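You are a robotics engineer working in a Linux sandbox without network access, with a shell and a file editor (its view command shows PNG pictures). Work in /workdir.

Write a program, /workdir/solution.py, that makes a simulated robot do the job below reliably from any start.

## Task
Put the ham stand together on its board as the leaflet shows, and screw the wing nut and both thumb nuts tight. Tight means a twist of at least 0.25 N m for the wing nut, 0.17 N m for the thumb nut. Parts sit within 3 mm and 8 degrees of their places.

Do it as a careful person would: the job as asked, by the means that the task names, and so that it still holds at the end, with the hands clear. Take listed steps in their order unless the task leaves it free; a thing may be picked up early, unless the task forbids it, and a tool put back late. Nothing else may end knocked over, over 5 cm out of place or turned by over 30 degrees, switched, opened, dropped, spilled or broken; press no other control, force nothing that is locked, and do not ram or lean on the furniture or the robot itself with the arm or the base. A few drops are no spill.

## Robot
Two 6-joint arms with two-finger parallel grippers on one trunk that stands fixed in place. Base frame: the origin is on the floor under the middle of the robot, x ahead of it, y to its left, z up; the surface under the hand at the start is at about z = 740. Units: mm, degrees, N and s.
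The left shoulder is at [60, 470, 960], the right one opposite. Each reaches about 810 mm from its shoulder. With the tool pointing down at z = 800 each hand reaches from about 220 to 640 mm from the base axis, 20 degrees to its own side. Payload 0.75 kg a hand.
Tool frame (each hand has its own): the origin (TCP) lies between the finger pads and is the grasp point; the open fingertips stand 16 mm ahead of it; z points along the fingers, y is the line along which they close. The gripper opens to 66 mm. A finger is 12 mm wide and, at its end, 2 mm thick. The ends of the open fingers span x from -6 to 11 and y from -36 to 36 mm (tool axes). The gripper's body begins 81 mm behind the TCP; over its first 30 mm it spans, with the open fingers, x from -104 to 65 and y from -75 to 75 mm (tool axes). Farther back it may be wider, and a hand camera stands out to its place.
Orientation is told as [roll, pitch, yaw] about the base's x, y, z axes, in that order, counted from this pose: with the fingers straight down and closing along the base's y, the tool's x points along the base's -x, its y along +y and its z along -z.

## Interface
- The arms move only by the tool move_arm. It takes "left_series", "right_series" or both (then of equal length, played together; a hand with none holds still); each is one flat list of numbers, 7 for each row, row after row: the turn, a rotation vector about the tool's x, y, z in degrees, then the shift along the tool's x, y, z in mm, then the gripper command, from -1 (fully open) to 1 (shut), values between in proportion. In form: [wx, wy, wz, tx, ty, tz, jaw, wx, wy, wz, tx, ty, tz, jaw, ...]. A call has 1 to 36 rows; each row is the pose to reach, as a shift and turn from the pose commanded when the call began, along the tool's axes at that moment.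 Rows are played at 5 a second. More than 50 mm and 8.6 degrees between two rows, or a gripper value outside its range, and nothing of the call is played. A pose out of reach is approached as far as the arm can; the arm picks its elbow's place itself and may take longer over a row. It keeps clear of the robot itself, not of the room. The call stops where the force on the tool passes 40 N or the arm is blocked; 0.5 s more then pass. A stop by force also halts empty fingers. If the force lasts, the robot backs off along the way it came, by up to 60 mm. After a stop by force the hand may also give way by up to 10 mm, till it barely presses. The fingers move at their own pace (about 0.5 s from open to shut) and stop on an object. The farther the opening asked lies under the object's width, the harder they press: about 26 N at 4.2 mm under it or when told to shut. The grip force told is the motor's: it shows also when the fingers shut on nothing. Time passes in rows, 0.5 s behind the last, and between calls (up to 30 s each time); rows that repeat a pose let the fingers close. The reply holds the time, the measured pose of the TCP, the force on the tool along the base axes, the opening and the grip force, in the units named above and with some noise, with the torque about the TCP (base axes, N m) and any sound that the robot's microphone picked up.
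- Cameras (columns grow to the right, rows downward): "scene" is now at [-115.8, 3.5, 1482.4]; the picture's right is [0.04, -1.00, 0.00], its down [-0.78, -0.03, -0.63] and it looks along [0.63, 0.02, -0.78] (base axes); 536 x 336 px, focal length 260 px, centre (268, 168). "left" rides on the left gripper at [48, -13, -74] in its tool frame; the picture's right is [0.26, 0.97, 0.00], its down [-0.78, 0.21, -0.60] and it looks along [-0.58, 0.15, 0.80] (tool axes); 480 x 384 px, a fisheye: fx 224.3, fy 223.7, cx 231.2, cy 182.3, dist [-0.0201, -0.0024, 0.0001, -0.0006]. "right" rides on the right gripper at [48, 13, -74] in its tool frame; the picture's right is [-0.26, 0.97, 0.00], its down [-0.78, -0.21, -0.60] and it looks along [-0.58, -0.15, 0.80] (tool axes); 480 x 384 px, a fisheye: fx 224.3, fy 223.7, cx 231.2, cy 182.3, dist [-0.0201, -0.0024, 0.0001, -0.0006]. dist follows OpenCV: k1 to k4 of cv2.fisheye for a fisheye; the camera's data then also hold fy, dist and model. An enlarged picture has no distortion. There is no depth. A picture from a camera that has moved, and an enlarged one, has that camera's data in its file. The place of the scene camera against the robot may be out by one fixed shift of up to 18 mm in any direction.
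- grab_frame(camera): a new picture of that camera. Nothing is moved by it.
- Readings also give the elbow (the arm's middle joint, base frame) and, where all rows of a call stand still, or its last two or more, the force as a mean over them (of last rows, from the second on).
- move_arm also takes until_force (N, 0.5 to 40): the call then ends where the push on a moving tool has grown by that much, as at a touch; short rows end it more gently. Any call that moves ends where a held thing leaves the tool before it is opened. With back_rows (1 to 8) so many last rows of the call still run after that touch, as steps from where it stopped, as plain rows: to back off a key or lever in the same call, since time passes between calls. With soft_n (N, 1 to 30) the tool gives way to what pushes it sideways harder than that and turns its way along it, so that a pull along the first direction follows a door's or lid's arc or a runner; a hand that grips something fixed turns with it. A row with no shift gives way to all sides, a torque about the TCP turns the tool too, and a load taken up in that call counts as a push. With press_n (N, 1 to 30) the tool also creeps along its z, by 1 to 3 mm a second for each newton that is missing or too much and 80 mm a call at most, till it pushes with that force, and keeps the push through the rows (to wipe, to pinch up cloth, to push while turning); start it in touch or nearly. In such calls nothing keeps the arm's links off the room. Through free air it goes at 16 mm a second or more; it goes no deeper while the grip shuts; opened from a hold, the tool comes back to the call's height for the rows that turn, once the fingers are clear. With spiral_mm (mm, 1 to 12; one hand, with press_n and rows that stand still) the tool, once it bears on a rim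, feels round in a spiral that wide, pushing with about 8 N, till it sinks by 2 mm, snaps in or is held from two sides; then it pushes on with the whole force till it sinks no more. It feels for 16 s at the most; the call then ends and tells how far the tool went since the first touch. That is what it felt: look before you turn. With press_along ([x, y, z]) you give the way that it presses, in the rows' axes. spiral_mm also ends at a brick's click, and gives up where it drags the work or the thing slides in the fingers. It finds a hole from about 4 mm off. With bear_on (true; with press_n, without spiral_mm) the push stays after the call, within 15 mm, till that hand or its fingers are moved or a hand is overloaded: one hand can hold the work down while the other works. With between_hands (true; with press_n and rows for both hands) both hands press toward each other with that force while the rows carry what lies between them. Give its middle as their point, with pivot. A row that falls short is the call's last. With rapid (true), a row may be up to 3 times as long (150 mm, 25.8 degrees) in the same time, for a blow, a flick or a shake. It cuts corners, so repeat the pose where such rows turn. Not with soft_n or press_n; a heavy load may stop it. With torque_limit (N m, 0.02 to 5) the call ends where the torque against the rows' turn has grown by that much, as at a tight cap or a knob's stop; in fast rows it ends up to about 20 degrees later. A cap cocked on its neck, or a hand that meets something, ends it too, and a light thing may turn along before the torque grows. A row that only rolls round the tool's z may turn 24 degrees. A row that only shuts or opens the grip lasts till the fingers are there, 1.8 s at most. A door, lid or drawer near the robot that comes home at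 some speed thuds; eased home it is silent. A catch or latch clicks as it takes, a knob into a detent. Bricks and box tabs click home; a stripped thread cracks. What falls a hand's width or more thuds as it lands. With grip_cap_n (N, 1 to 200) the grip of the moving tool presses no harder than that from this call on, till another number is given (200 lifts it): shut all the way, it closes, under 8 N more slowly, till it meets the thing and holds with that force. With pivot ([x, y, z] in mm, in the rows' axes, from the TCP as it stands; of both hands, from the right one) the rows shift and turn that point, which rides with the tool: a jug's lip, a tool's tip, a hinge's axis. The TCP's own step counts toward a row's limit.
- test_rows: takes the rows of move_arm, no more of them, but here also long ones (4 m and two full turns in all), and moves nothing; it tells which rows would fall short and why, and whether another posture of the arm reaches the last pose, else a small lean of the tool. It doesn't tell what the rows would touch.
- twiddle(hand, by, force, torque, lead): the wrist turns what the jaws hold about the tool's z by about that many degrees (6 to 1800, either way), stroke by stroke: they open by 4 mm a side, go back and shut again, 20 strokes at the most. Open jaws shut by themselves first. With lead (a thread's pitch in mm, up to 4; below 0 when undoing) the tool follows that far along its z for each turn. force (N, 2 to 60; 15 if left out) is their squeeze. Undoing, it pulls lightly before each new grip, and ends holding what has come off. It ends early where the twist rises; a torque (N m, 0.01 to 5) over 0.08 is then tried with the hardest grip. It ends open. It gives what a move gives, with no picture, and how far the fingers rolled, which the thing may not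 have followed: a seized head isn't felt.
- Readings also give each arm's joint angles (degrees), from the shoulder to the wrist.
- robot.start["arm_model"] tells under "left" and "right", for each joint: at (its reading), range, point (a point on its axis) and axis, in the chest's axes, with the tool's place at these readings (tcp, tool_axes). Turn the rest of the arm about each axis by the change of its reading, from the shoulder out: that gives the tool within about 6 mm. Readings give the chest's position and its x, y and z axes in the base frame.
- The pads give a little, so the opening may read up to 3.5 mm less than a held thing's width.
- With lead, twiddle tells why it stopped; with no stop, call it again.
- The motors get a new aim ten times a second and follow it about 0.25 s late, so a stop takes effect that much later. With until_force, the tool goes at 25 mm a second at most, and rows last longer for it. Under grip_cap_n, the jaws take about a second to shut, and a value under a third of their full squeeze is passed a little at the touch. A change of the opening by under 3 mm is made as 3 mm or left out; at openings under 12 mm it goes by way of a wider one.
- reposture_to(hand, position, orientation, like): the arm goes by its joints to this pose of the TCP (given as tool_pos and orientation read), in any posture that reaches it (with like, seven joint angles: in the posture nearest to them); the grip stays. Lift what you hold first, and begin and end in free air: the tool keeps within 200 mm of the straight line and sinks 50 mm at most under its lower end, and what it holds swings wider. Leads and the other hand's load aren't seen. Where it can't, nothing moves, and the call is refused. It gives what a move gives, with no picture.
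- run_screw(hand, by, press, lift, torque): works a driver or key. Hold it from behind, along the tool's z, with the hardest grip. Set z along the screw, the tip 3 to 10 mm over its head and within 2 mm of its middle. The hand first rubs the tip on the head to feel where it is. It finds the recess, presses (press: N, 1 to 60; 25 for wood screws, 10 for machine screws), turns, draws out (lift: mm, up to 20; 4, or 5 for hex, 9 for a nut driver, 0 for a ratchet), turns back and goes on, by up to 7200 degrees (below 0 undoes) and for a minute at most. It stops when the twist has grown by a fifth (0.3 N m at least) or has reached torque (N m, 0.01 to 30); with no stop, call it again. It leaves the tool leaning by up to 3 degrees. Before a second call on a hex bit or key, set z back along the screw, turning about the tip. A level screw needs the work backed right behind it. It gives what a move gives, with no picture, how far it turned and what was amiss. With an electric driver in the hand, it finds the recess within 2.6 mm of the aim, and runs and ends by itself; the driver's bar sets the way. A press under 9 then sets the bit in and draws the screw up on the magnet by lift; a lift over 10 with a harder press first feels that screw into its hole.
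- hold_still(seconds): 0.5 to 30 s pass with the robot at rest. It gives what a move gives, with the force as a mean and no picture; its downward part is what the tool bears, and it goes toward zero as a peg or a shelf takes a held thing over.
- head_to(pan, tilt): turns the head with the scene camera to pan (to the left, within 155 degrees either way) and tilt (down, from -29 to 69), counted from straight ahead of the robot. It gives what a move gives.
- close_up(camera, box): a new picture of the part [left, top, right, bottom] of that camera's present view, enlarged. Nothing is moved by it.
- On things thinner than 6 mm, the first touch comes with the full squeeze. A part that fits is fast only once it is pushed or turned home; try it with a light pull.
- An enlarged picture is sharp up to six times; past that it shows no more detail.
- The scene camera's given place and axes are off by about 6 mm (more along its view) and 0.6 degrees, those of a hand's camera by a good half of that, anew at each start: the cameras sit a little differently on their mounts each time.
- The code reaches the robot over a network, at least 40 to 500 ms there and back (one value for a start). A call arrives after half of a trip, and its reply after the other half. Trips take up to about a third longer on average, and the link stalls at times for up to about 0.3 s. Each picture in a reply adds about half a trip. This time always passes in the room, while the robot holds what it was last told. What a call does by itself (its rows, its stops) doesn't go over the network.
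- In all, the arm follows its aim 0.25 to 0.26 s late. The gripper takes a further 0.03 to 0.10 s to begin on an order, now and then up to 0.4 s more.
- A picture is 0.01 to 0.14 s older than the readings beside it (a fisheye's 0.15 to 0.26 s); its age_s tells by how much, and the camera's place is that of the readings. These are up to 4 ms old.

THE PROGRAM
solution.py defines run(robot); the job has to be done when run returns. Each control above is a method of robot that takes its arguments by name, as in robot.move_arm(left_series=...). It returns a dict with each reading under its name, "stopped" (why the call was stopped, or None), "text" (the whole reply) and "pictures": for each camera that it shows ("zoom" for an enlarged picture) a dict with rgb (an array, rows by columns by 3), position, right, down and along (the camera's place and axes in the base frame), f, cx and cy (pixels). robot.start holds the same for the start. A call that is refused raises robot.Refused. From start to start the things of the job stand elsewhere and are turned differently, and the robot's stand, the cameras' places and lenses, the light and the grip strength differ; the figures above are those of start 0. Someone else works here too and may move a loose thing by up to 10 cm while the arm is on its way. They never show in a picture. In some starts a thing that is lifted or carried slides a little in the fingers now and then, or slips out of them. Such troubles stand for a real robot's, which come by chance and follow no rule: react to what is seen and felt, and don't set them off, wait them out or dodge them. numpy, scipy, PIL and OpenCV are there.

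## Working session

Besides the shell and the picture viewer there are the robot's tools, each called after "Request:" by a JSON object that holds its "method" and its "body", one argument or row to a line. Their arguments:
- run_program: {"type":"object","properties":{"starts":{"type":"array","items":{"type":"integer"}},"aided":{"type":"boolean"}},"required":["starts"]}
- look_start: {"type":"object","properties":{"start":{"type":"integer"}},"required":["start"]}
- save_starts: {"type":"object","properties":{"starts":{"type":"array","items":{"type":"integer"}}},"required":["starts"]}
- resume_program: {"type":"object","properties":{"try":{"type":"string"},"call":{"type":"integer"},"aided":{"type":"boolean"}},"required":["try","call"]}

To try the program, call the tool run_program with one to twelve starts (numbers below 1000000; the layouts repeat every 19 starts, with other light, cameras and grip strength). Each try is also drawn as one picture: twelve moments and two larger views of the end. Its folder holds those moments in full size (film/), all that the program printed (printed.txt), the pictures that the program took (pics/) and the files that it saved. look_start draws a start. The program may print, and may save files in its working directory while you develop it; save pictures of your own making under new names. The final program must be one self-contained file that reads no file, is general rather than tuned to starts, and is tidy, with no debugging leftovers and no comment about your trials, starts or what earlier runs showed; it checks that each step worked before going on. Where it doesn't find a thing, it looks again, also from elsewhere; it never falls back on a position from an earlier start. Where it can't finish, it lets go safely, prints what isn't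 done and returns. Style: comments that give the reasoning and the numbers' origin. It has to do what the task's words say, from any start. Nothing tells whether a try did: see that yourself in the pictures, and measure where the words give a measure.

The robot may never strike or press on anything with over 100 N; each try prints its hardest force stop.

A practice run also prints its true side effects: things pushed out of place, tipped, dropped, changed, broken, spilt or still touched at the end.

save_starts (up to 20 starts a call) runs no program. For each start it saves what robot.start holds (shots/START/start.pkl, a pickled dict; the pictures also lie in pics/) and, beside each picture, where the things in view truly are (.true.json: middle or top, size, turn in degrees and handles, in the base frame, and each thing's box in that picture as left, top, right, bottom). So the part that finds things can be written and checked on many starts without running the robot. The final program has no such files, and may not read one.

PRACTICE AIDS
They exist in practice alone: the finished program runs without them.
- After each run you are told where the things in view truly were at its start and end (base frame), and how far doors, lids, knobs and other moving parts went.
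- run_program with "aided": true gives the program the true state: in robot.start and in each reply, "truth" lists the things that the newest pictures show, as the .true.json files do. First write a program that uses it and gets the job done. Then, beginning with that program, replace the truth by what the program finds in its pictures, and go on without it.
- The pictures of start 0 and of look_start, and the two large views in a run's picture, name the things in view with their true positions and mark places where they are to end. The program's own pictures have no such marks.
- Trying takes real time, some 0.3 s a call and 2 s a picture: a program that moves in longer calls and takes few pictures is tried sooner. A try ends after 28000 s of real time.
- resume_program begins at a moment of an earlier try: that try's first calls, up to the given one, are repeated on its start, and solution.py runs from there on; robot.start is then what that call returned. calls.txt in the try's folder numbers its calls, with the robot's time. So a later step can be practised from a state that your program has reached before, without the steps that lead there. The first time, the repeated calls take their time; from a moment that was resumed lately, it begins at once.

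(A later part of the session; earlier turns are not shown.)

Request:
{"method": "run_program", "body": {
  "starts": [146,147,148,149,150,151,152,153,154,155,156,157]
}}

```text
start 146: the program ran to its end; ended at 1977 s after 889 calls; force stops 0; side effects: none; picture: runs/042_start146/film.png
truly, at the start (base frame, mm): ham stand board middle [463.0, -48.0, 844.0], turned -90.0 degrees; hip cradle middle [466.0, -448.0, 765.0], turned 13.0 degrees; drip dish middle [463.0, 235.0, 756.0], turned -90.0 degrees; dark upright middle [468.0, 380.0, 822.0], turned -90.0 degrees; stand arm middle [375.0, 300.0, 756.0], turned 89.0 degrees; hoof yoke middle [449.0, -357.0, 800.0], turned -91.0 degrees; clamp bar middle [364.0, -427.0, 752.0], turned -63.0 degrees; wing nut middle [446.0, 291.0, 756.0], turned -165.0 degrees; thumb nut middle [275.0, -298.0, 746.0], turned 142.0 degrees; thumb nut middle [359.0, -520.0, 752.0], turned -91.0 degrees; upright tray middle [418.0, 310.0, 746.0], turned -90.0 degrees; yoke tray middle [423.0, -431.0, 753.0], turned -91.0 degrees
truly, at the end (base frame, mm): ham stand board middle [285.0, -44.0, 844.0], turned -90.0 degrees; hip cradle middle [285.0, -194.0, 789.0], turned -91.0 degrees; drip dish middle [286.0, -35.0, 780.0], turned 120.0 degrees; dark upright middle [287.0, 120.0, 846.0], turned 89.0 degrees; stand arm middle [287.0, 105.0, 920.0], turned -91.0 degrees; hoof yoke middle [287.0, 35.0, 964.0], turned 88.0 degrees; clamp bar middle [287.0, 34.0, 998.0], turned -2.0 degrees; wing nut middle [287.0, 121.0, 940.0], turned -144.0 degrees; thumb nut middle [251.0, 36.0, 1010.0], turned 137.0 degrees; thumb nut middle [323.0, 33.0, 1010.0], turned -145.0 degrees; bundle of envelopes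 middle [260.0, 800.0, 807.0], turned 80.0 degrees; yoke tray middle [422.0, -432.0, 753.0], turned -91.0 degrees; snake plant middle [490.0, 830.0, 1050.0], turned 0.0 degrees; right hall console drawer middle [346.0, 770.0, 712.0], slid to 0.0 (shut 0.0, open 125.0)
truly, parts that move: right hall console drawer slides from 0 (shut) to 125 (open) mm: 0 at the start, 0 to 0 on the way, 0 at the end
The wing nut is down after 5.7 turns, and took a twist of 0.38 N m.
The thumb nut is down after 5.6 turns, and took a twist of 0.26 N m.
The thumb nut is down after 5.6 turns, and took a twist of 0.26 N m.
The ham stand is put together and its nuts are tight.

start 147: the program ran to its end; ended at 1926 s after 1068 calls; force stops 0; side effects: none; picture: runs/042_start147/film.png
truly, at the start (base frame, mm): ham stand board middle [433.0, -58.0, 844.0], turned 78.0 degrees; hip cradle middle [556.0, -454.0, 759.0], turned -80.0 degrees; drip dish middle [463.0, 235.0, 756.0], turned -90.0 degrees; dark upright middle [447.0, 394.0, 822.0], turned -146.0 degrees; stand arm middle [368.0, 320.0, 756.0], turned -90.0 degrees; hoof yoke middle [427.0, -351.0, 800.0], turned -91.0 degrees; clamp bar middle [334.0, -375.0, 752.0], turned -91.0 degrees; wing nut middle [468.0, 305.0, 756.0], turned -90.0 degrees; thumb nut middle [391.0, -485.0, 752.0], turned 35.0 degrees; thumb nut middle [339.0, -515.0, 752.0], turned -91.0 degrees; upright tray middle [418.0, 310.0, 746.0], turned -90.0 degrees; yoke tray middle [402.0, -426.0, 753.0], turned -91.0 degrees; ham stand leaflet middle [738.0, -60.0, 873.0], turned -90.0 degrees
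truly, at the end (base frame, mm): ham stand board middle [420.0, -43.0, 844.0], turned 56.0 degrees; hip cradle middle [504.0, 81.0, 789.0], turned 56.0 degrees; drip dish middle [416.0, -50.0, 780.0], turned 175.0 degrees; dark upright middle [327.0, -180.0, 846.0], turned -124.0 degrees; stand arm middle [335.0, -168.0, 920.0], turned 56.0 degrees; hoof yoke middle [375.0, -109.0, 964.0], turned -124.0 degrees; clamp bar middle [375.0, -109.0, 998.0], turned 146.0 degrees; wing nut middle [328.0, -180.0, 940.0], turned 144.0 degrees; thumb nut middle [389.0, -484.0, 752.0], turned -7.0 degrees; thumb nut middle [338.0, -516.0, 752.0], turned -90.0 degrees; bundle of envelopes middle [260.0, 800.0, 807.0], turned 80.0 degrees; yoke tray middle [400.0, -426.0, 753.0], turned -90.0 degrees; snake plant middle [490.0, 830.0, 1050.0], turned 0.0 degrees; right hall console drawer middle [346.0, 770.0, 712.0], slid to 0.0 (shut 0.0, open 125.0)
truly, parts that move: right hall console drawer slides from 0 (shut) to 125 (open) mm: 0 at the start, 0 to 0 on the way, 0 at the end
The wing nut is down after 5.7 turns, and took a twist of 0.38 N m.
Trouble: the thumb nut doesn't go on
Trouble: the thumb nut doesn't go on
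Trouble: the thumb nut doesn't go on
Trouble: the thumb nut doesn't go on
Trouble: the thumb nut doesn't go on
Trouble: the thumb nut doesn't go on
Not done: the thumb nut isn't on the stand; the thumb nut isn't on the stand; the yoke doesn't show in its place; the clamp bar doesn't show in its place

start 148: the program ran to its end; ended at 1949 s after 852 calls; force stops 0; side effects: none; picture: runs/042_start148/film.png
truly, at the start (base frame, mm): ham stand board middle [504.0, 35.0, 844.0], turned -95.0 degrees; hip cradle middle [515.0, -353.0, 765.0], turned -57.0 degrees; drip dish middle [504.0, 337.0, 756.0], turned -88.0 degrees; dark upright middle [504.0, 482.0, 822.0], turned -88.0 degrees; stand arm middle [406.0, 419.0, 756.0], turned -88.0 degrees; hoof yoke middle [493.0, -255.0, 800.0], turned -90.0 degrees; clamp bar middle [326.0, -336.0, 746.0], turned -77.0 degrees; wing nut middle [494.0, 409.0, 756.0], turned -34.0 degrees; thumb nut middle [388.0, -228.0, 752.0], turned -148.0 degrees; thumb nut middle [459.0, -464.0, 746.0], turned -175.0 degrees; upright tray middle [456.0, 410.0, 746.0], turned -88.0 degrees; yoke tray middle [468.0, -330.0, 753.0], turned -90.0 degrees
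truly, at the end (base frame, mm): ham stand board middle [360.0, 48.0, 844.0], turned -86.0 degrees; hip cradle middle [370.0, -102.0, 789.0], turned 94.0 degrees; drip dish middle [358.0, 58.0, 780.0], turned 35.0 degrees; dark upright middle [347.0, 212.0, 846.0], turned 94.0 degrees; stand arm middle [349.0, 198.0, 920.0], turned -86.0 degrees; hoof yoke middle [354.0, 128.0, 964.0], turned -88.0 degrees; clamp bar middle [353.0, 128.0, 998.0], turned -178.0 degrees; wing nut middle [347.0, 213.0, 940.0], turned 53.0 degrees; thumb nut middle [390.0, 129.0, 1010.0], turned -40.0 degrees; thumb nut middle [318.0, 126.0, 1010.0], turned -37.0 degrees; upright tray middle [457.0, 410.0, 746.0], turned -88.0 degrees
truly, parts that move: right hall console drawer slides from 0 (shut) to 125 (open) mm: 0 at the start, 0 to 0 on the way, 0 at the end
The wing nut is down after 5.7 turns, and took a twist of 0.38 N m.
The thumb nut is down after 5.6 turns, and took a twist of 0.26 N m.
The thumb nut is down after 5.5 turns, and took a twist of 0.26 N m.
The ham stand is put together and its nuts are tight.

start 149: the program ran to its end; ended at 1731 s after 907 calls; force stops 0; side effects: none; picture: runs/042_start149/film.png
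truly, at the start (base frame, mm): ham stand board middle [511.0, -8.0, 844.0], turned -87.0 degrees; hip cradle middle [501.0, -427.0, 765.0], turned -89.0 degrees; drip dish middle [500.0, 352.0, 756.0], turned -21.0 degrees; dark upright middle [518.0, 430.0, 822.0], turned -90.0 degrees; stand arm middle [418.0, 370.0, 756.0], turned -90.0 degrees; hoof yoke middle [489.0, -302.0, 800.0], turned -89.0 degrees; clamp bar middle [316.0, -266.0, 746.0], turned -108.0 degrees; wing nut middle [583.0, 388.0, 750.0], turned -84.0 degrees; thumb nut middle [527.0, -344.0, 752.0], turned -115.0 degrees; thumb nut middle [405.0, -469.0, 752.0], turned -89.0 degrees; upright tray middle [468.0, 360.0, 746.0], turned -90.0 degrees; yoke tray middle [466.0, -378.0, 753.0], turned -89.0 degrees
truly, at the end (base frame, mm): ham stand board middle [348.0, 12.0, 844.0], turned -91.0 degrees; hip cradle middle [345.0, -137.0, 789.0], turned -91.0 degrees; drip dish middle [349.0, 23.0, 780.0], turned -113.0 degrees; dark upright middle [351.0, 177.0, 846.0], turned 89.0 degrees; stand arm middle [351.0, 161.0, 920.0], turned -91.0 degrees; hoof yoke middle [349.0, 92.0, 964.0], turned -92.0 degrees; clamp bar middle [350.0, 92.0, 998.0], turned 178.0 degrees; wing nut middle [351.0, 177.0, 940.0], turned 49.0 degrees; thumb nut middle [314.0, 93.0, 1010.0], turned -142.0 degrees; thumb nut middle [385.0, 90.0, 1010.0], turned 3.0 degrees; bundle of envelopes middle [310.0, 850.0, 807.0], turned 80.0 degrees
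truly, parts that move: right hall console drawer slides from 0 (shut) to 125 (open) mm: 0 at the start, 0 to 0 on the way, 0 at the end
The wing nut is down after 5.7 turns, and took a twist of 0.38 N m.
The thumb nut is down after 5.7 turns, and took a twist of 0.26 N m.
The thumb nut is down after 5.6 turns, and took a twist of 0.26 N m.
The ham stand is put together and its nuts are tight.

start 150: the program did not end by itself; ended at 51 s after 31 calls; force stops 0; side effects: none; picture: runs/042_start150/film.png
truly, at the start (base frame, mm): ham stand board middle [472.0, -66.0, 844.0], turned -92.0 degrees; hip cradle middle [422.0, -443.0, 765.0], turned 2.0 degrees; drip dish middle [423.0, 229.0, 756.0], turned -93.0 degrees; dark upright middle [439.0, 357.0, 822.0], turned -173.0 degrees; stand arm middle [332.0, 318.0, 756.0], turned -93.0 degrees; hoof yoke middle [443.0, -355.0, 800.0], turned -90.0 degrees; clamp bar middle [275.0, -381.0, 746.0], turned -84.0 degrees; wing nut middle [431.0, 298.0, 756.0], turned -93.0 degrees; thumb nut middle [549.0, -376.0, 746.0], turned -22.0 degrees; thumb nut middle [450.0, -533.0, 752.0], turned -116.0 degrees; upright tray middle [382.0, 306.0, 746.0], turned -93.0 degrees; yoke tray middle [418.0, -430.0, 753.0], turned -90.0 degrees; ham stand leaflet middle [699.0, -60.0, 873.0], turned -88.0 degrees
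truly, at the end (base frame, mm): ham stand board middle [472.0, -66.0, 844.0], turned -92.0 degrees; hip cradle middle [422.0, -443.0, 765.0], turned 2.0 degrees; drip dish middle [423.0, 229.0, 756.0], turned -93.0 degrees; dark upright middle [439.0, 357.0, 822.0], turned -173.0 degrees; stand arm middle [332.0, 318.0, 756.0], turned -93.0 degrees; hoof yoke middle [443.0, -355.0, 800.0], turned -90.0 degrees; clamp bar middle [275.0, -381.0, 746.0], turned -84.0 degrees; wing nut middle [431.0, 298.0, 756.0], turned -93.0 degrees; thumb nut middle [549.0, -376.0, 746.0], turned -22.0 degrees; thumb nut middle [450.0, -533.0, 752.0], turned -116.0 degrees; upright tray middle [382.0, 306.0, 746.0], turned -93.0 degrees; ham stand leaflet middle [699.0, -60.0, 873.0], turned -88.0 degrees; yoke tray middle [418.0, -430.0, 753.0], turned -90.0 degrees

start 151: the program ran to its end; ended at 1989 s after 850 calls; force stops 0; side effects: none; picture: runs/042_start151/film.png
truly, at the start (base frame, mm): ham stand board middle [413.0, 86.0, 844.0], turned -95.0 degrees; hip cradle middle [398.0, -319.0, 765.0], turned 80.0 degrees; drip dish middle [390.0, 375.0, 756.0], turned -157.0 degrees; dark upright middle [394.0, 537.0, 822.0], turned 86.0 degrees; stand arm middle [318.0, 470.0, 756.0], turned -90.0 degrees; hoof yoke middle [387.0, -226.0, 800.0], turned -95.0 degrees; clamp bar middle [292.0, -242.0, 752.0], turned -95.0 degrees; wing nut middle [454.0, 415.0, 756.0], turned 103.0 degrees; thumb nut middle [270.0, -324.0, 752.0], turned 161.0 degrees; thumb nut middle [285.0, -382.0, 752.0], turned -95.0 degrees; upright tray middle [368.0, 460.0, 746.0], turned -90.0 degrees; yoke tray middle [355.0, -298.0, 753.0], turned -95.0 degrees
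truly, at the end (base frame, mm): ham stand board middle [311.0, 65.0, 844.0], turned -90.0 degrees; hip cradle middle [310.0, -84.0, 789.0], turned -90.0 degrees; drip dish middle [312.0, 74.0, 780.0], turned -67.0 degrees; dark upright middle [312.0, 230.0, 846.0], turned -90.0 degrees; stand arm middle [313.0, 215.0, 920.0], turned -90.0 degrees; hoof yoke middle [312.0, 145.0, 964.0], turned -92.0 degrees; clamp bar middle [313.0, 145.0, 998.0], turned -1.0 degrees; wing nut middle [312.0, 230.0, 940.0], turned 53.0 degrees; thumb nut middle [348.0, 144.0, 1010.0], turned -11.0 degrees; thumb nut middle [276.0, 146.0, 1010.0], turned 177.0 degrees; upright tray middle [368.0, 460.0, 746.0], turned -90.0 degrees
truly, parts that move: right hall console drawer slides from 0 (shut) to 125 (open) mm: 0 at the start, 0 to 0 on the way, 0 at the end
The wing nut is down after 5.7 turns, and took a twist of 0.38 N m.
The thumb nut is down after 5.6 turns, and took a twist of 0.26 N m.
The thumb nut is down after 5.5 turns, and took a twist of 0.26 N m.
The ham stand is put together and its nuts are tight.

start 152: the program ran to its end; ended at 1720 s after 829 calls; force stops 0; side effects: none; picture: runs/042_start152/film.png
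truly, at the start (base frame, mm): ham stand board middle [524.0, -22.0, 844.0], turned -89.0 degrees; hip cradle middle [501.0, -389.0, 765.0], turned -91.0 degrees; drip dish middle [522.0, 312.0, 756.0], turned 92.0 degrees; dark upright middle [481.0, 446.0, 822.0], turned 76.0 degrees; stand arm middle [414.0, 368.0, 756.0], turned -86.0 degrees; hoof yoke middle [493.0, -315.0, 800.0], turned -90.0 degrees; clamp bar middle [318.0, -270.0, 746.0], turned -117.0 degrees; wing nut middle [489.0, 383.0, 756.0], turned 114.0 degrees; thumb nut middle [338.0, -369.0, 746.0], turned 136.0 degrees; thumb nut middle [486.0, -464.0, 752.0], turned -86.0 degrees; upright tray middle [465.0, 362.0, 746.0], turned -86.0 degrees; yoke tray middle [468.0, -390.0, 753.0], turned -90.0 degrees
truly, at the end (base frame, mm): ham stand board middle [344.0, 7.0, 844.0], turned -88.0 degrees; hip cradle middle [349.0, -143.0, 789.0], turned 92.0 degrees; drip dish middle [344.0, 16.0, 780.0], turned 63.0 degrees; dark upright middle [337.0, 172.0, 846.0], turned -88.0 degrees; stand arm middle [339.0, 157.0, 920.0], turned -87.0 degrees; hoof yoke middle [342.0, 87.0, 964.0], turned -90.0 degrees; clamp bar middle [341.0, 87.0, 998.0], turned 1.0 degrees; wing nut middle [337.0, 172.0, 940.0], turned 50.0 degrees; thumb nut middle [306.0, 87.0, 1010.0], turned -146.0 degrees; thumb nut middle [378.0, 87.0, 1010.0], turned 10.0 degrees; bundle of envelopes middle [310.0, 850.0, 807.0], turned 80.0 degrees
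truly, parts that move: right hall console drawer slides from 0 (shut) to 125 (open) mm: 0 at the start, 0 to 0 on the way, 0 at the end
The wing nut is down after 5.7 turns, and took a twist of 0.38 N m.
The thumb nut is down after 5.7 turns, and took a twist of 0.26 N m.
The thumb nut is down after 5.6 turns, and took a twist of 0.26 N m.
The ham stand is put together and its nuts are tight.

start 153: the program ran to its end; ended at 2118 s after 1004 calls; force stops 0; side effects: none; picture: runs/042_start153/film.png
truly, at the start (base frame, mm): ham stand board middle [407.0, 99.0, 844.0], turned -88.0 degrees; hip cradle middle [392.0, -288.0, 765.0], turned 81.0 degrees; drip dish middle [413.0, 385.0, 756.0], turned -90.0 degrees; dark upright middle [418.0, 530.0, 822.0], turned -90.0 degrees; stand arm middle [318.0, 470.0, 756.0], turned -90.0 degrees; hoof yoke middle [393.0, -205.0, 800.0], turned -90.0 degrees; clamp bar middle [300.0, -230.0, 752.0], turned -90.0 degrees; wing nut middle [418.0, 455.0, 756.0], turned -90.0 degrees; thumb nut middle [481.0, -160.0, 746.0], turned 158.0 degrees; thumb nut middle [255.0, -372.0, 746.0], turned -147.0 degrees; upright tray middle [368.0, 460.0, 746.0], turned -90.0 degrees; yoke tray middle [368.0, -280.0, 753.0], turned -90.0 degrees; yellow t-shirt middle [641.0, 568.0, 777.0], its own corners (two of the hem, then the upper outer ends) [[638.0, 572.0, 769.0], [647.0, 563.0, 746.0], [663.0, 637.0, 746.0], [652.0, 488.0, 766.0]], the middle of its top edge [703.0, 572.0, 750.0], 21% lying open; ham stand leaflet middle [686.0, 52.0, 873.0], turned -81.0 degrees; white wash basket middle [648.0, 575.0, 780.0], turned 0.0 degrees
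truly, at the end (base frame, mm): ham stand board middle [315.0, 80.0, 844.0], turned -88.0 degrees; hip cradle middle [320.0, -70.0, 789.0], turned 92.0 degrees; drip dish middle [315.0, 88.0, 780.0], turned 123.0 degrees; dark upright middle [308.0, 244.0, 846.0], turned 92.0 degrees; stand arm middle [309.0, 228.0, 920.0], turned -87.0 degrees; hoof yoke middle [312.0, 159.0, 964.0], turned -90.0 degrees; clamp bar middle [311.0, 159.0, 998.0], turned -180.0 degrees; wing nut middle [308.0, 245.0, 940.0], turned -131.0 degrees; thumb nut middle [276.0, 158.0, 1010.0], turned -88.0 degrees; thumb nut middle [348.0, 159.0, 1010.0], turned -35.0 degrees; upright tray middle [368.0, 460.0, 746.0], turned -90.0 degrees
truly, parts that move: right hall console drawer slides from 0 (shut) to 125 (open) mm: 0 at the start, 0 to 0 on the way, 0 at the end
The wing nut is down after 5.7 turns, and took a twist of 0.38 N m.
Trouble: stopped in row 7 (left hand): the held thing left the tool; the commanded pose is now the measured one
Trouble: the hand doesn't get to the thumb nut
Trouble: the grip on the thumb nut failed
Trouble: the grip on the thumb nut failed
Trouble: something is in the way
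The thumb nut is down after 5.6 turns, and took a twist of 0.26 N m.
Trouble: the thumb nut is out of sight
The thumb nut is down after 5.5 turns, and took a twist of 0.26 N m.
The ham stand is put together and its nuts are tight.

start 154: the program ran to its end; ended at 2196 s after 926 calls; force stops 0; side effects: none; picture: runs/042_start154/film.png
truly, at the start (base frame, mm): ham stand board middle [517.0, -24.0, 844.0], turned -89.0 degrees; hip cradle middle [516.0, -437.0, 765.0], turned -32.0 degrees; drip dish middle [499.0, 278.0, 756.0], turned -173.0 degrees; dark upright middle [518.0, 430.0, 822.0], turned -90.0 degrees; stand arm middle [418.0, 370.0, 756.0], turned -90.0 degrees; hoof yoke middle [493.0, -305.0, 800.0], turned -90.0 degrees; clamp bar middle [323.0, -434.0, 746.0], turned -90.0 degrees; wing nut middle [582.0, 337.0, 753.0], turned 174.0 degrees; thumb nut middle [590.0, -276.0, 746.0], turned -178.0 degrees; thumb nut middle [396.0, -473.0, 752.0], turned -117.0 degrees
truly, at the end (base frame, mm): ham stand board middle [354.0, 12.0, 844.0], turned -88.0 degrees; hip cradle middle [360.0, -138.0, 789.0], turned 92.0 degrees; drip dish middle [355.0, 21.0, 780.0], turned 100.0 degrees; dark upright middle [348.0, 176.0, 846.0], turned 92.0 degrees; stand arm middle [349.0, 162.0, 920.0], turned -87.0 degrees; hoof yoke middle [352.0, 92.0, 964.0], turned -90.0 degrees; clamp bar middle [351.0, 93.0, 998.0], turned 1.0 degrees; wing nut middle [348.0, 177.0, 940.0], turned -132.0 degrees; thumb nut middle [316.0, 92.0, 1010.0], turned -96.0 degrees; thumb nut middle [388.0, 92.0, 1010.0], turned -45.0 degrees; bundle of envelopes middle [310.0, 850.0, 807.0], turned 80.0 degrees
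truly, parts that move: right hall console drawer slides from 0 (shut) to 125 (open) mm: 0 at the start, 0 to 0 on the way, 0 at the end
The wing nut is down after 5.7 turns, and took a twist of 0.38 N m.
The thumb nut is down after 5.5 turns, and took a twist of 0.26 N m.
The thumb nut is down after 5.5 turns, and took a twist of 0.26 N m.
The ham stand is put together and its nuts are tight.

start 155: the program ran to its end; ended at 1908 s after 876 calls; force stops 0; side effects: none; picture: runs/042_start155/film.png
truly, at the start (base frame, mm): ham stand board middle [512.0, -5.0, 844.0], turned -92.0 degrees; hip cradle middle [522.0, -425.0, 765.0], turned -77.0 degrees; drip dish middle [478.0, 288.0, 756.0], turned -89.0 degrees; dark upright middle [488.0, 391.0, 822.0], turned -80.0 degrees; stand arm middle [382.0, 372.0, 756.0], turned -89.0 degrees; hoof yoke middle [485.0, -306.0, 800.0], turned -77.0 degrees; clamp bar middle [316.0, -282.0, 746.0], turned -98.0 degrees; wing nut middle [433.0, 358.0, 756.0], turned 116.0 degrees; thumb nut middle [313.0, -427.0, 746.0], turned -16.0 degrees; thumb nut middle [445.0, -452.0, 752.0], turned 87.0 degrees; upright tray middle [433.0, 362.0, 746.0], turned -89.0 degrees; yoke tray middle [477.0, -384.0, 753.0], turned -77.0 degrees
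truly, at the end (base frame, mm): ham stand board middle [344.0, 15.0, 844.0], turned -88.0 degrees; hip cradle middle [351.0, -134.0, 789.0], turned 92.0 degrees; drip dish middle [345.0, 24.0, 780.0], turned 123.0 degrees; dark upright middle [338.0, 180.0, 846.0], turned 92.0 degrees; stand arm middle [339.0, 165.0, 920.0], turned -87.0 degrees; hoof yoke middle [343.0, 95.0, 964.0], turned -90.0 degrees; clamp bar middle [343.0, 95.0, 998.0], turned 1.0 degrees; wing nut middle [337.0, 180.0, 940.0], turned -133.0 degrees; thumb nut middle [307.0, 95.0, 1010.0], turned -171.0 degrees; thumb nut middle [379.0, 95.0, 1010.0], turned -89.0 degrees; bundle of envelopes middle [310.0, 850.0, 807.0], turned 80.0 degrees; upright tray middle [433.0, 362.0, 746.0], turned -89.0 degrees
truly, parts that move: right hall console drawer slides from 0 (shut) to 125 (open) mm: 0 at the start, 0 to 0 on the way, 0 at the end
The wing nut is down after 5.7 turns, and took a twist of 0.38 N m.
The thumb nut is down after 5.6 turns, and took a twist of 0.26 N m.
The thumb nut is down after 5.7 turns, and took a twist of 0.26 N m.
The ham stand is put together and its nuts are tight.

start 156: the program ran to its end; ended at 1852 s after 818 calls; force stops 0; side effects: none; picture: runs/042_start156/film.png
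truly, at the start (base frame, mm): ham stand board middle [467.0, 96.0, 844.0], turned -94.0 degrees; hip cradle middle [548.0, -285.0, 759.0], turned 89.0 degrees; drip dish middle [463.0, 385.0, 756.0], turned -90.0 degrees; dark upright middle [468.0, 530.0, 822.0], turned -90.0 degrees; stand arm middle [368.0, 470.0, 756.0], turned -90.0 degrees; hoof yoke middle [430.0, -196.0, 800.0], turned -92.0 degrees; clamp bar middle [374.0, -252.0, 752.0], turned -174.0 degrees; wing nut middle [425.0, 453.0, 756.0], turned 156.0 degrees; thumb nut middle [420.0, -319.0, 752.0], turned 22.0 degrees; thumb nut middle [337.0, -357.0, 752.0], turned -92.0 degrees; upright tray middle [418.0, 460.0, 746.0], turned -90.0 degrees; yoke tray middle [402.0, -270.0, 753.0], turned -92.0 degrees; yellow t-shirt middle [691.0, 568.0, 777.0], its own corners (two of the hem, then the upper outer ends) [[688.0, 572.0, 769.0], [697.0, 563.0, 746.0], [712.0, 637.0, 746.0], [702.0, 488.0, 766.0]], the middle of its top edge [753.0, 572.0, 750.0], 21% lying open; white wash basket middle [698.0, 575.0, 780.0], turned 0.0 degrees
truly, at the end (base frame, mm): ham stand board middle [308.0, 92.0, 844.0], turned -89.0 degrees; hip cradle middle [311.0, -57.0, 789.0], turned 91.0 degrees; drip dish middle [309.0, 102.0, 780.0], turned 121.0 degrees; dark upright middle [304.0, 257.0, 846.0], turned 91.0 degrees; stand arm middle [305.0, 242.0, 920.0], turned -88.0 degrees; hoof yoke middle [307.0, 173.0, 964.0], turned -91.0 degrees; clamp bar middle [306.0, 174.0, 998.0], turned 179.0 degrees; wing nut middle [304.0, 257.0, 940.0], turned -126.0 degrees; thumb nut middle [343.0, 172.0, 1010.0], turned 138.0 degrees; thumb nut middle [271.0, 173.0, 1010.0], turned -59.0 degrees; upright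 tray middle [418.0, 460.0, 746.0], turned -90.0 degrees
truly, parts that move: right hall console drawer slides from 0 (shut) to 125 (open) mm: 0 at the start, 0 to 0 on the way, 0 at the end
The wing nut is down after 5.7 turns, and took a twist of 0.38 N m.
The thumb nut is down after 5.6 turns, and took a twist of 0.26 N m.
The thumb nut is down after 5.6 turns, and took a twist of 0.26 N m.
The ham stand is put together and its nuts are tight.

start 157: the program ran to its end; ended at 2102 s after 937 calls; force stops 0; side effects: none; picture: runs/042_start157/film.png
truly, at the start (base frame, mm): ham stand board middle [508.0, 93.0, 844.0], turned -83.0 degrees; hip cradle middle [597.0, -285.0, 759.0], turned -73.0 degrees; drip dish middle [495.0, 385.0, 756.0], turned -90.0 degrees; dark upright middle [472.0, 543.0, 822.0], turned -58.0 degrees; stand arm middle [401.0, 471.0, 756.0], turned -90.0 degrees; hoof yoke middle [493.0, -205.0, 800.0], turned -90.0 degrees; clamp bar middle [325.0, -156.0, 746.0], turned 24.0 degrees; wing nut middle [382.0, 366.0, 756.0], turned -10.0 degrees; thumb nut middle [341.0, -286.0, 746.0], turned 72.0 degrees; thumb nut middle [512.0, -380.0, 752.0], turned -103.0 degrees; yoke tray middle [468.0, -280.0, 753.0], turned -90.0 degrees; upright tray middle [451.0, 461.0, 746.0], turned -90.0 degrees
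truly, at the end (base frame, mm): ham stand board middle [361.0, 81.0, 844.0], turned -90.0 degrees; hip cradle middle [362.0, -68.0, 789.0], turned -90.0 degrees; drip dish middle [360.0, 93.0, 780.0], turned -89.0 degrees; dark upright middle [360.0, 246.0, 846.0], turned 90.0 degrees; stand arm middle [359.0, 232.0, 920.0], turned -90.0 degrees; hoof yoke middle [360.0, 162.0, 964.0], turned -91.0 degrees; clamp bar middle [359.0, 162.0, 998.0], turned -179.0 degrees; wing nut middle [360.0, 246.0, 940.0], turned 59.0 degrees; thumb nut middle [324.0, 163.0, 1010.0], turned 125.0 degrees; thumb nut middle [396.0, 162.0, 1010.0], turned -83.0 degrees; upright tray middle [451.0, 461.0, 746.0], turned -90.0 degrees
truly, parts that move: right hall console drawer slides from 0 (shut) to 125 (open) mm: 0 at the start, 0 to 0 on the way, 0 at the end
The wing nut is down after 5.9 turns, and took a twist of 0.38 N m.
Trouble: the thumb nut is out of sight
Trouble: stopped in row 4 (right hand): the held thing left the tool; the commanded pose is now the measured one
The thumb nut is down after 5.8 turns, and took a twist of 0.26 N m.
The thumb nut is down after 5.8 turns, and took a twist of 0.26 N m.
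The ham stand is put together and its nuts are tight.
```

```bash
cd /workdir; ls runs/042_start150 runs/042_start147; echo; cat runs/042_start150/printed.txt; echo ---; cat runs/042_start150/calls.txt | cut -c1-200; ls -la --time-style=full-iso runs/042_start150/pics | tail -8; ls -la --time-style=full-iso runs/042_start150
```

```text
runs/042_start147:
calls.txt
film
film.png
pics
printed.txt
solution.py

runs/042_start150:
calls.txt
film
film.png
pics
printed.txt
solution.py

---
1 1.2 s head_to
2 1.4 s grab_frame
3 7.3 s move_arm
4 12.2 s move_arm
5 12.4 s grab_frame
6 12.8 s close_up
7 13.1 s close_up
8 13.4 s close_up
9 13.7 s close_up
10 14.1 s close_up
11 14.4 s close_up
12 16.6 s close_up
13 17.7 s close_up
14 18.6 s close_up
15 20.5 s close_up
16 21.8 s close_up
17 22.5 s close_up
18 25.1 s close_up
19 28.8 s close_up
20 30.6 s close_up
21 36.0 s close_up
22 37.6 s close_up
23 39.2 s close_up
24 45.0 s move_arm
25 46.4 s move_arm
26 46.6 s close_up
27 48.2 s move_arm
28 48.4 s close_up
29 50.1 s move_arm
30 50.3 s close_up
31 50.8 s close_up
-rw-r--r-- 1 agent agent    196 1970-01-01 00:00:00.000000000 +0000 032_zoom.json
-rw-r--r-- 1 agent agent 311691 1970-01-01 00:00:00.000000000 +0000 032_zoom.png
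-rw-r--r-- 1 agent agent    196 1970-01-01 00:00:00.000000000 +0000 034_zoom.json
-rw-r--r-- 1 agent agent 287571 1970-01-01 00:00:00.000000000 +0000 034_zoom.png
-rw-r--r-- 1 agent agent    196 1970-01-01 00:00:00.000000000 +0000 037_zoom.json
-rw-r--r-- 1 agent agent 315275 1970-01-01 00:00:00.000000000 +0000 037_zoom.png
-rw-r--r-- 1 agent agent    196 1970-01-01 00:00:00.000000000 +0000 038_zoom.json
-rw-r--r-- 1 agent agent 303449 1970-01-01 00:00:00.000000000 +0000 038_zoom.png
total 1452
drwxr-xr-x   4 agent agent    4096 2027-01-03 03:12:38.420732022 +0000 .
drwxr-xr-x 196 agent agent    4096 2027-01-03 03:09:06.008723063 +0000 ..
-rw-r--r--   1 agent agent     580 1970-01-01 00:00:00.000000000 +0000 calls.txt
drwxr-xr-x   2 agent agent    4096 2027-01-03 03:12:38.028732006 +0000 film
-rw-r--r--   1 agent agent 1337171 1970-01-01 00:00:00.000000000 +0000 film.png
drwxr-xr-x   2 agent agent    4096 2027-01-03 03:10:32.897211016 +0000 pics
-rw-r--r--   1 agent agent       0 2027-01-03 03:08:25.563010830 +0000 printed.txt
-rw-r--r--   1 agent agent  125432 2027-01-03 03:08:25.264219006 +0000 solution.py
```

View /workdir/runs/042_start147/film.png

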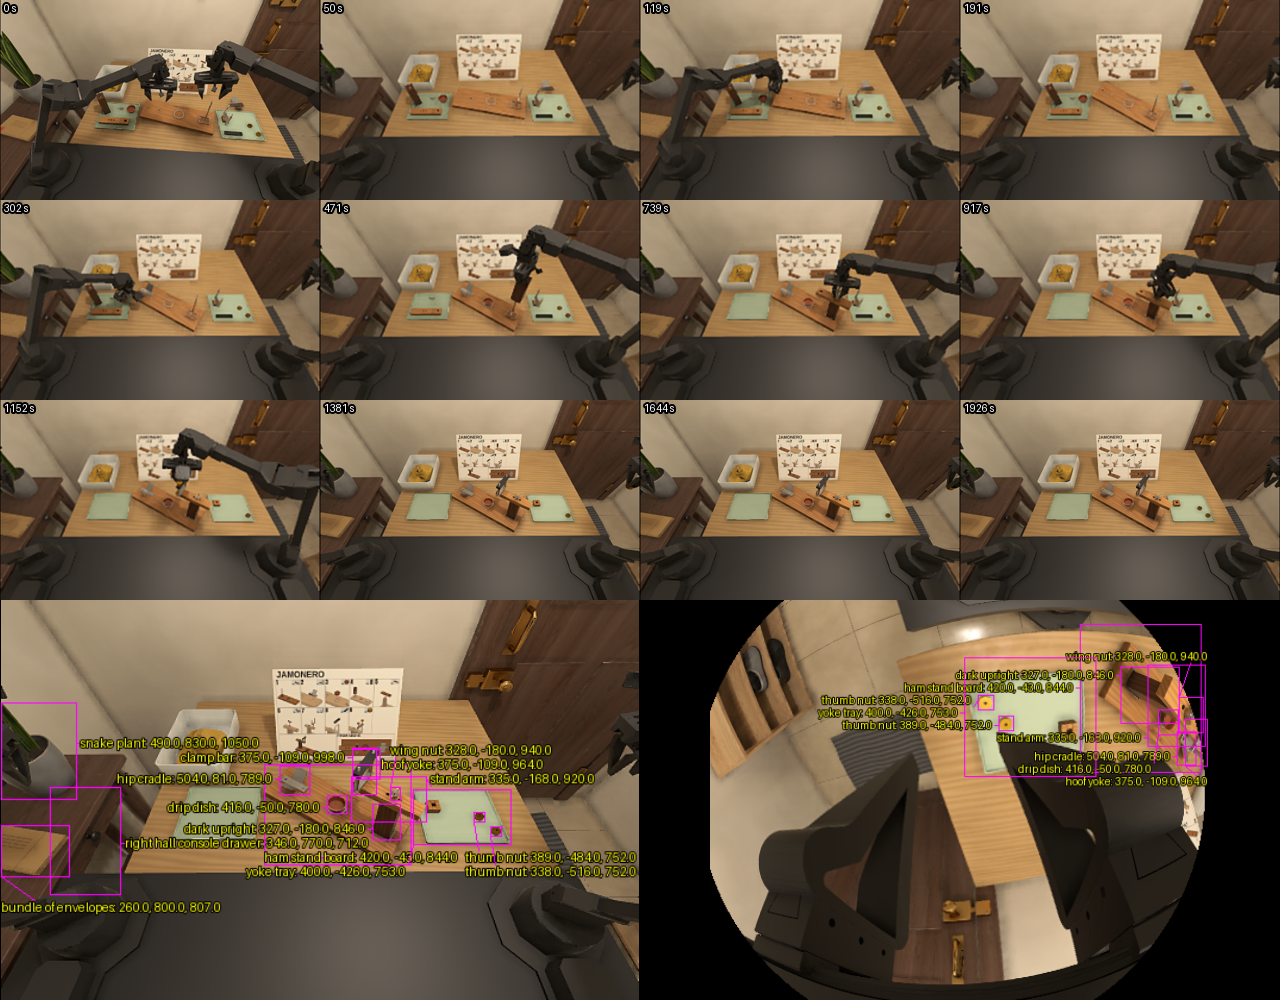

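View /workdir/runs/042_start150/film.png

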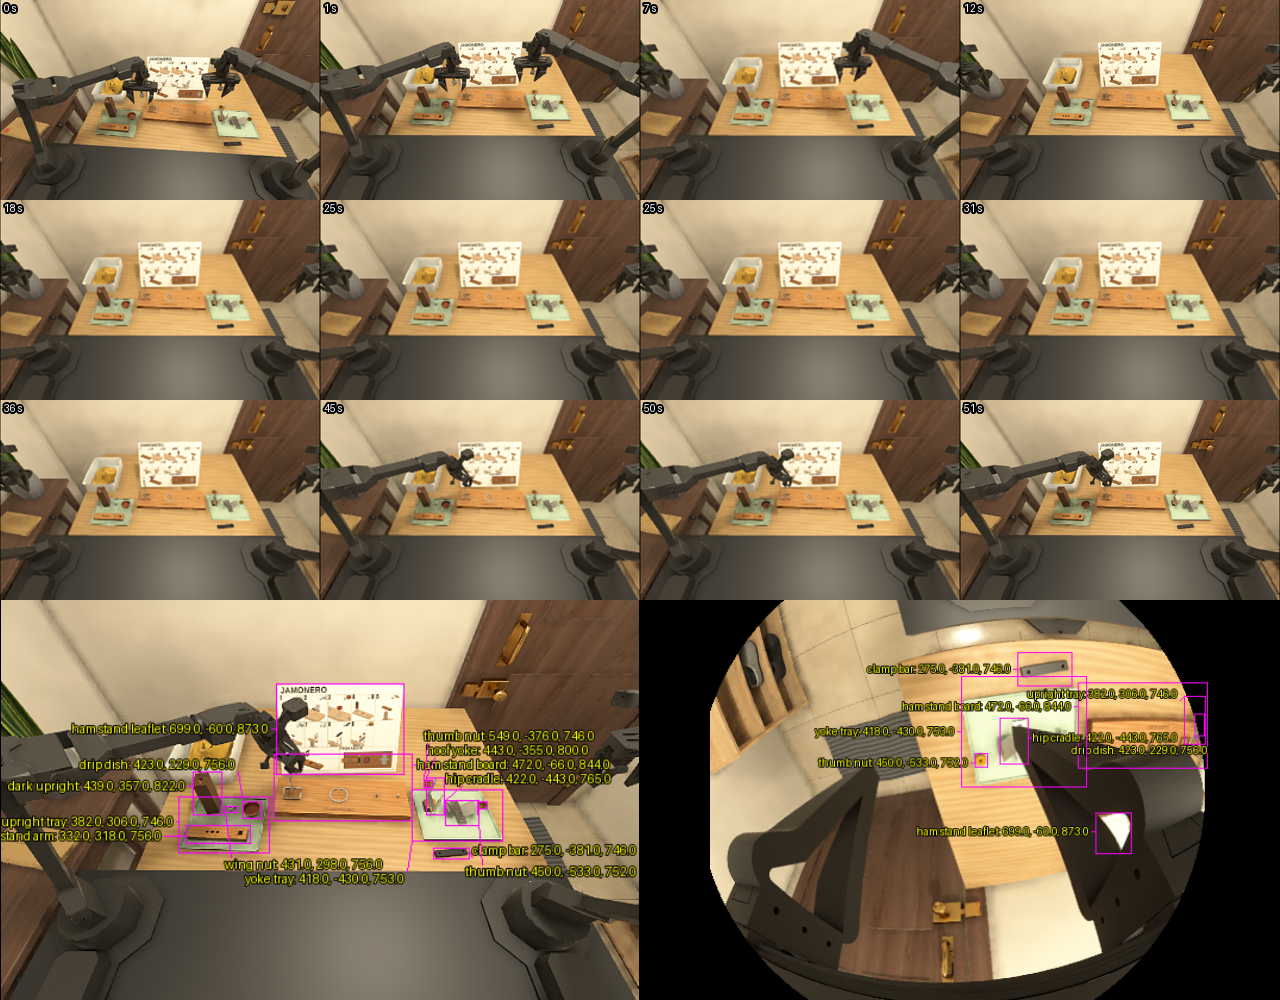

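```bash
cd /workdir; nproc; free -m; cat /sys/fs/cgroup/memory.max /sys/fs/cgroup/memory.peak /sys/fs/cgroup/memory.events 2>/dev/null; ulimit -a | head -20
```

```text
2
               total        used        free      shared  buff/cache   available
Mem:            3984         388        3584          13         251        3596
Swap:              0           0           0
real-time non-blocking time  (microseconds, -R) unlimited
core file size              (blocks, -c) 0
data seg size               (kbytes, -d) unlimited
scheduling priority                 (-e) 0
file size                   (blocks, -f) unlimited
pending signals                     (-i) 15873
max locked memory           (kbytes, -l) 8192
max memory size             (kbytes, -m) unlimited
open files                          (-n) 20000
pipe size                (512 bytes, -p) 8
POSIX message queues         (bytes, -q) 819200
real-time priority                  (-r) 0
stack size                  (kbytes, -s) 8192
cpu time                   (seconds, -t) unlimited
max user processes                  (-u) 15873
virtual memory              (kbytes, -v) unlimited
file locks                          (-x) unlimited
```

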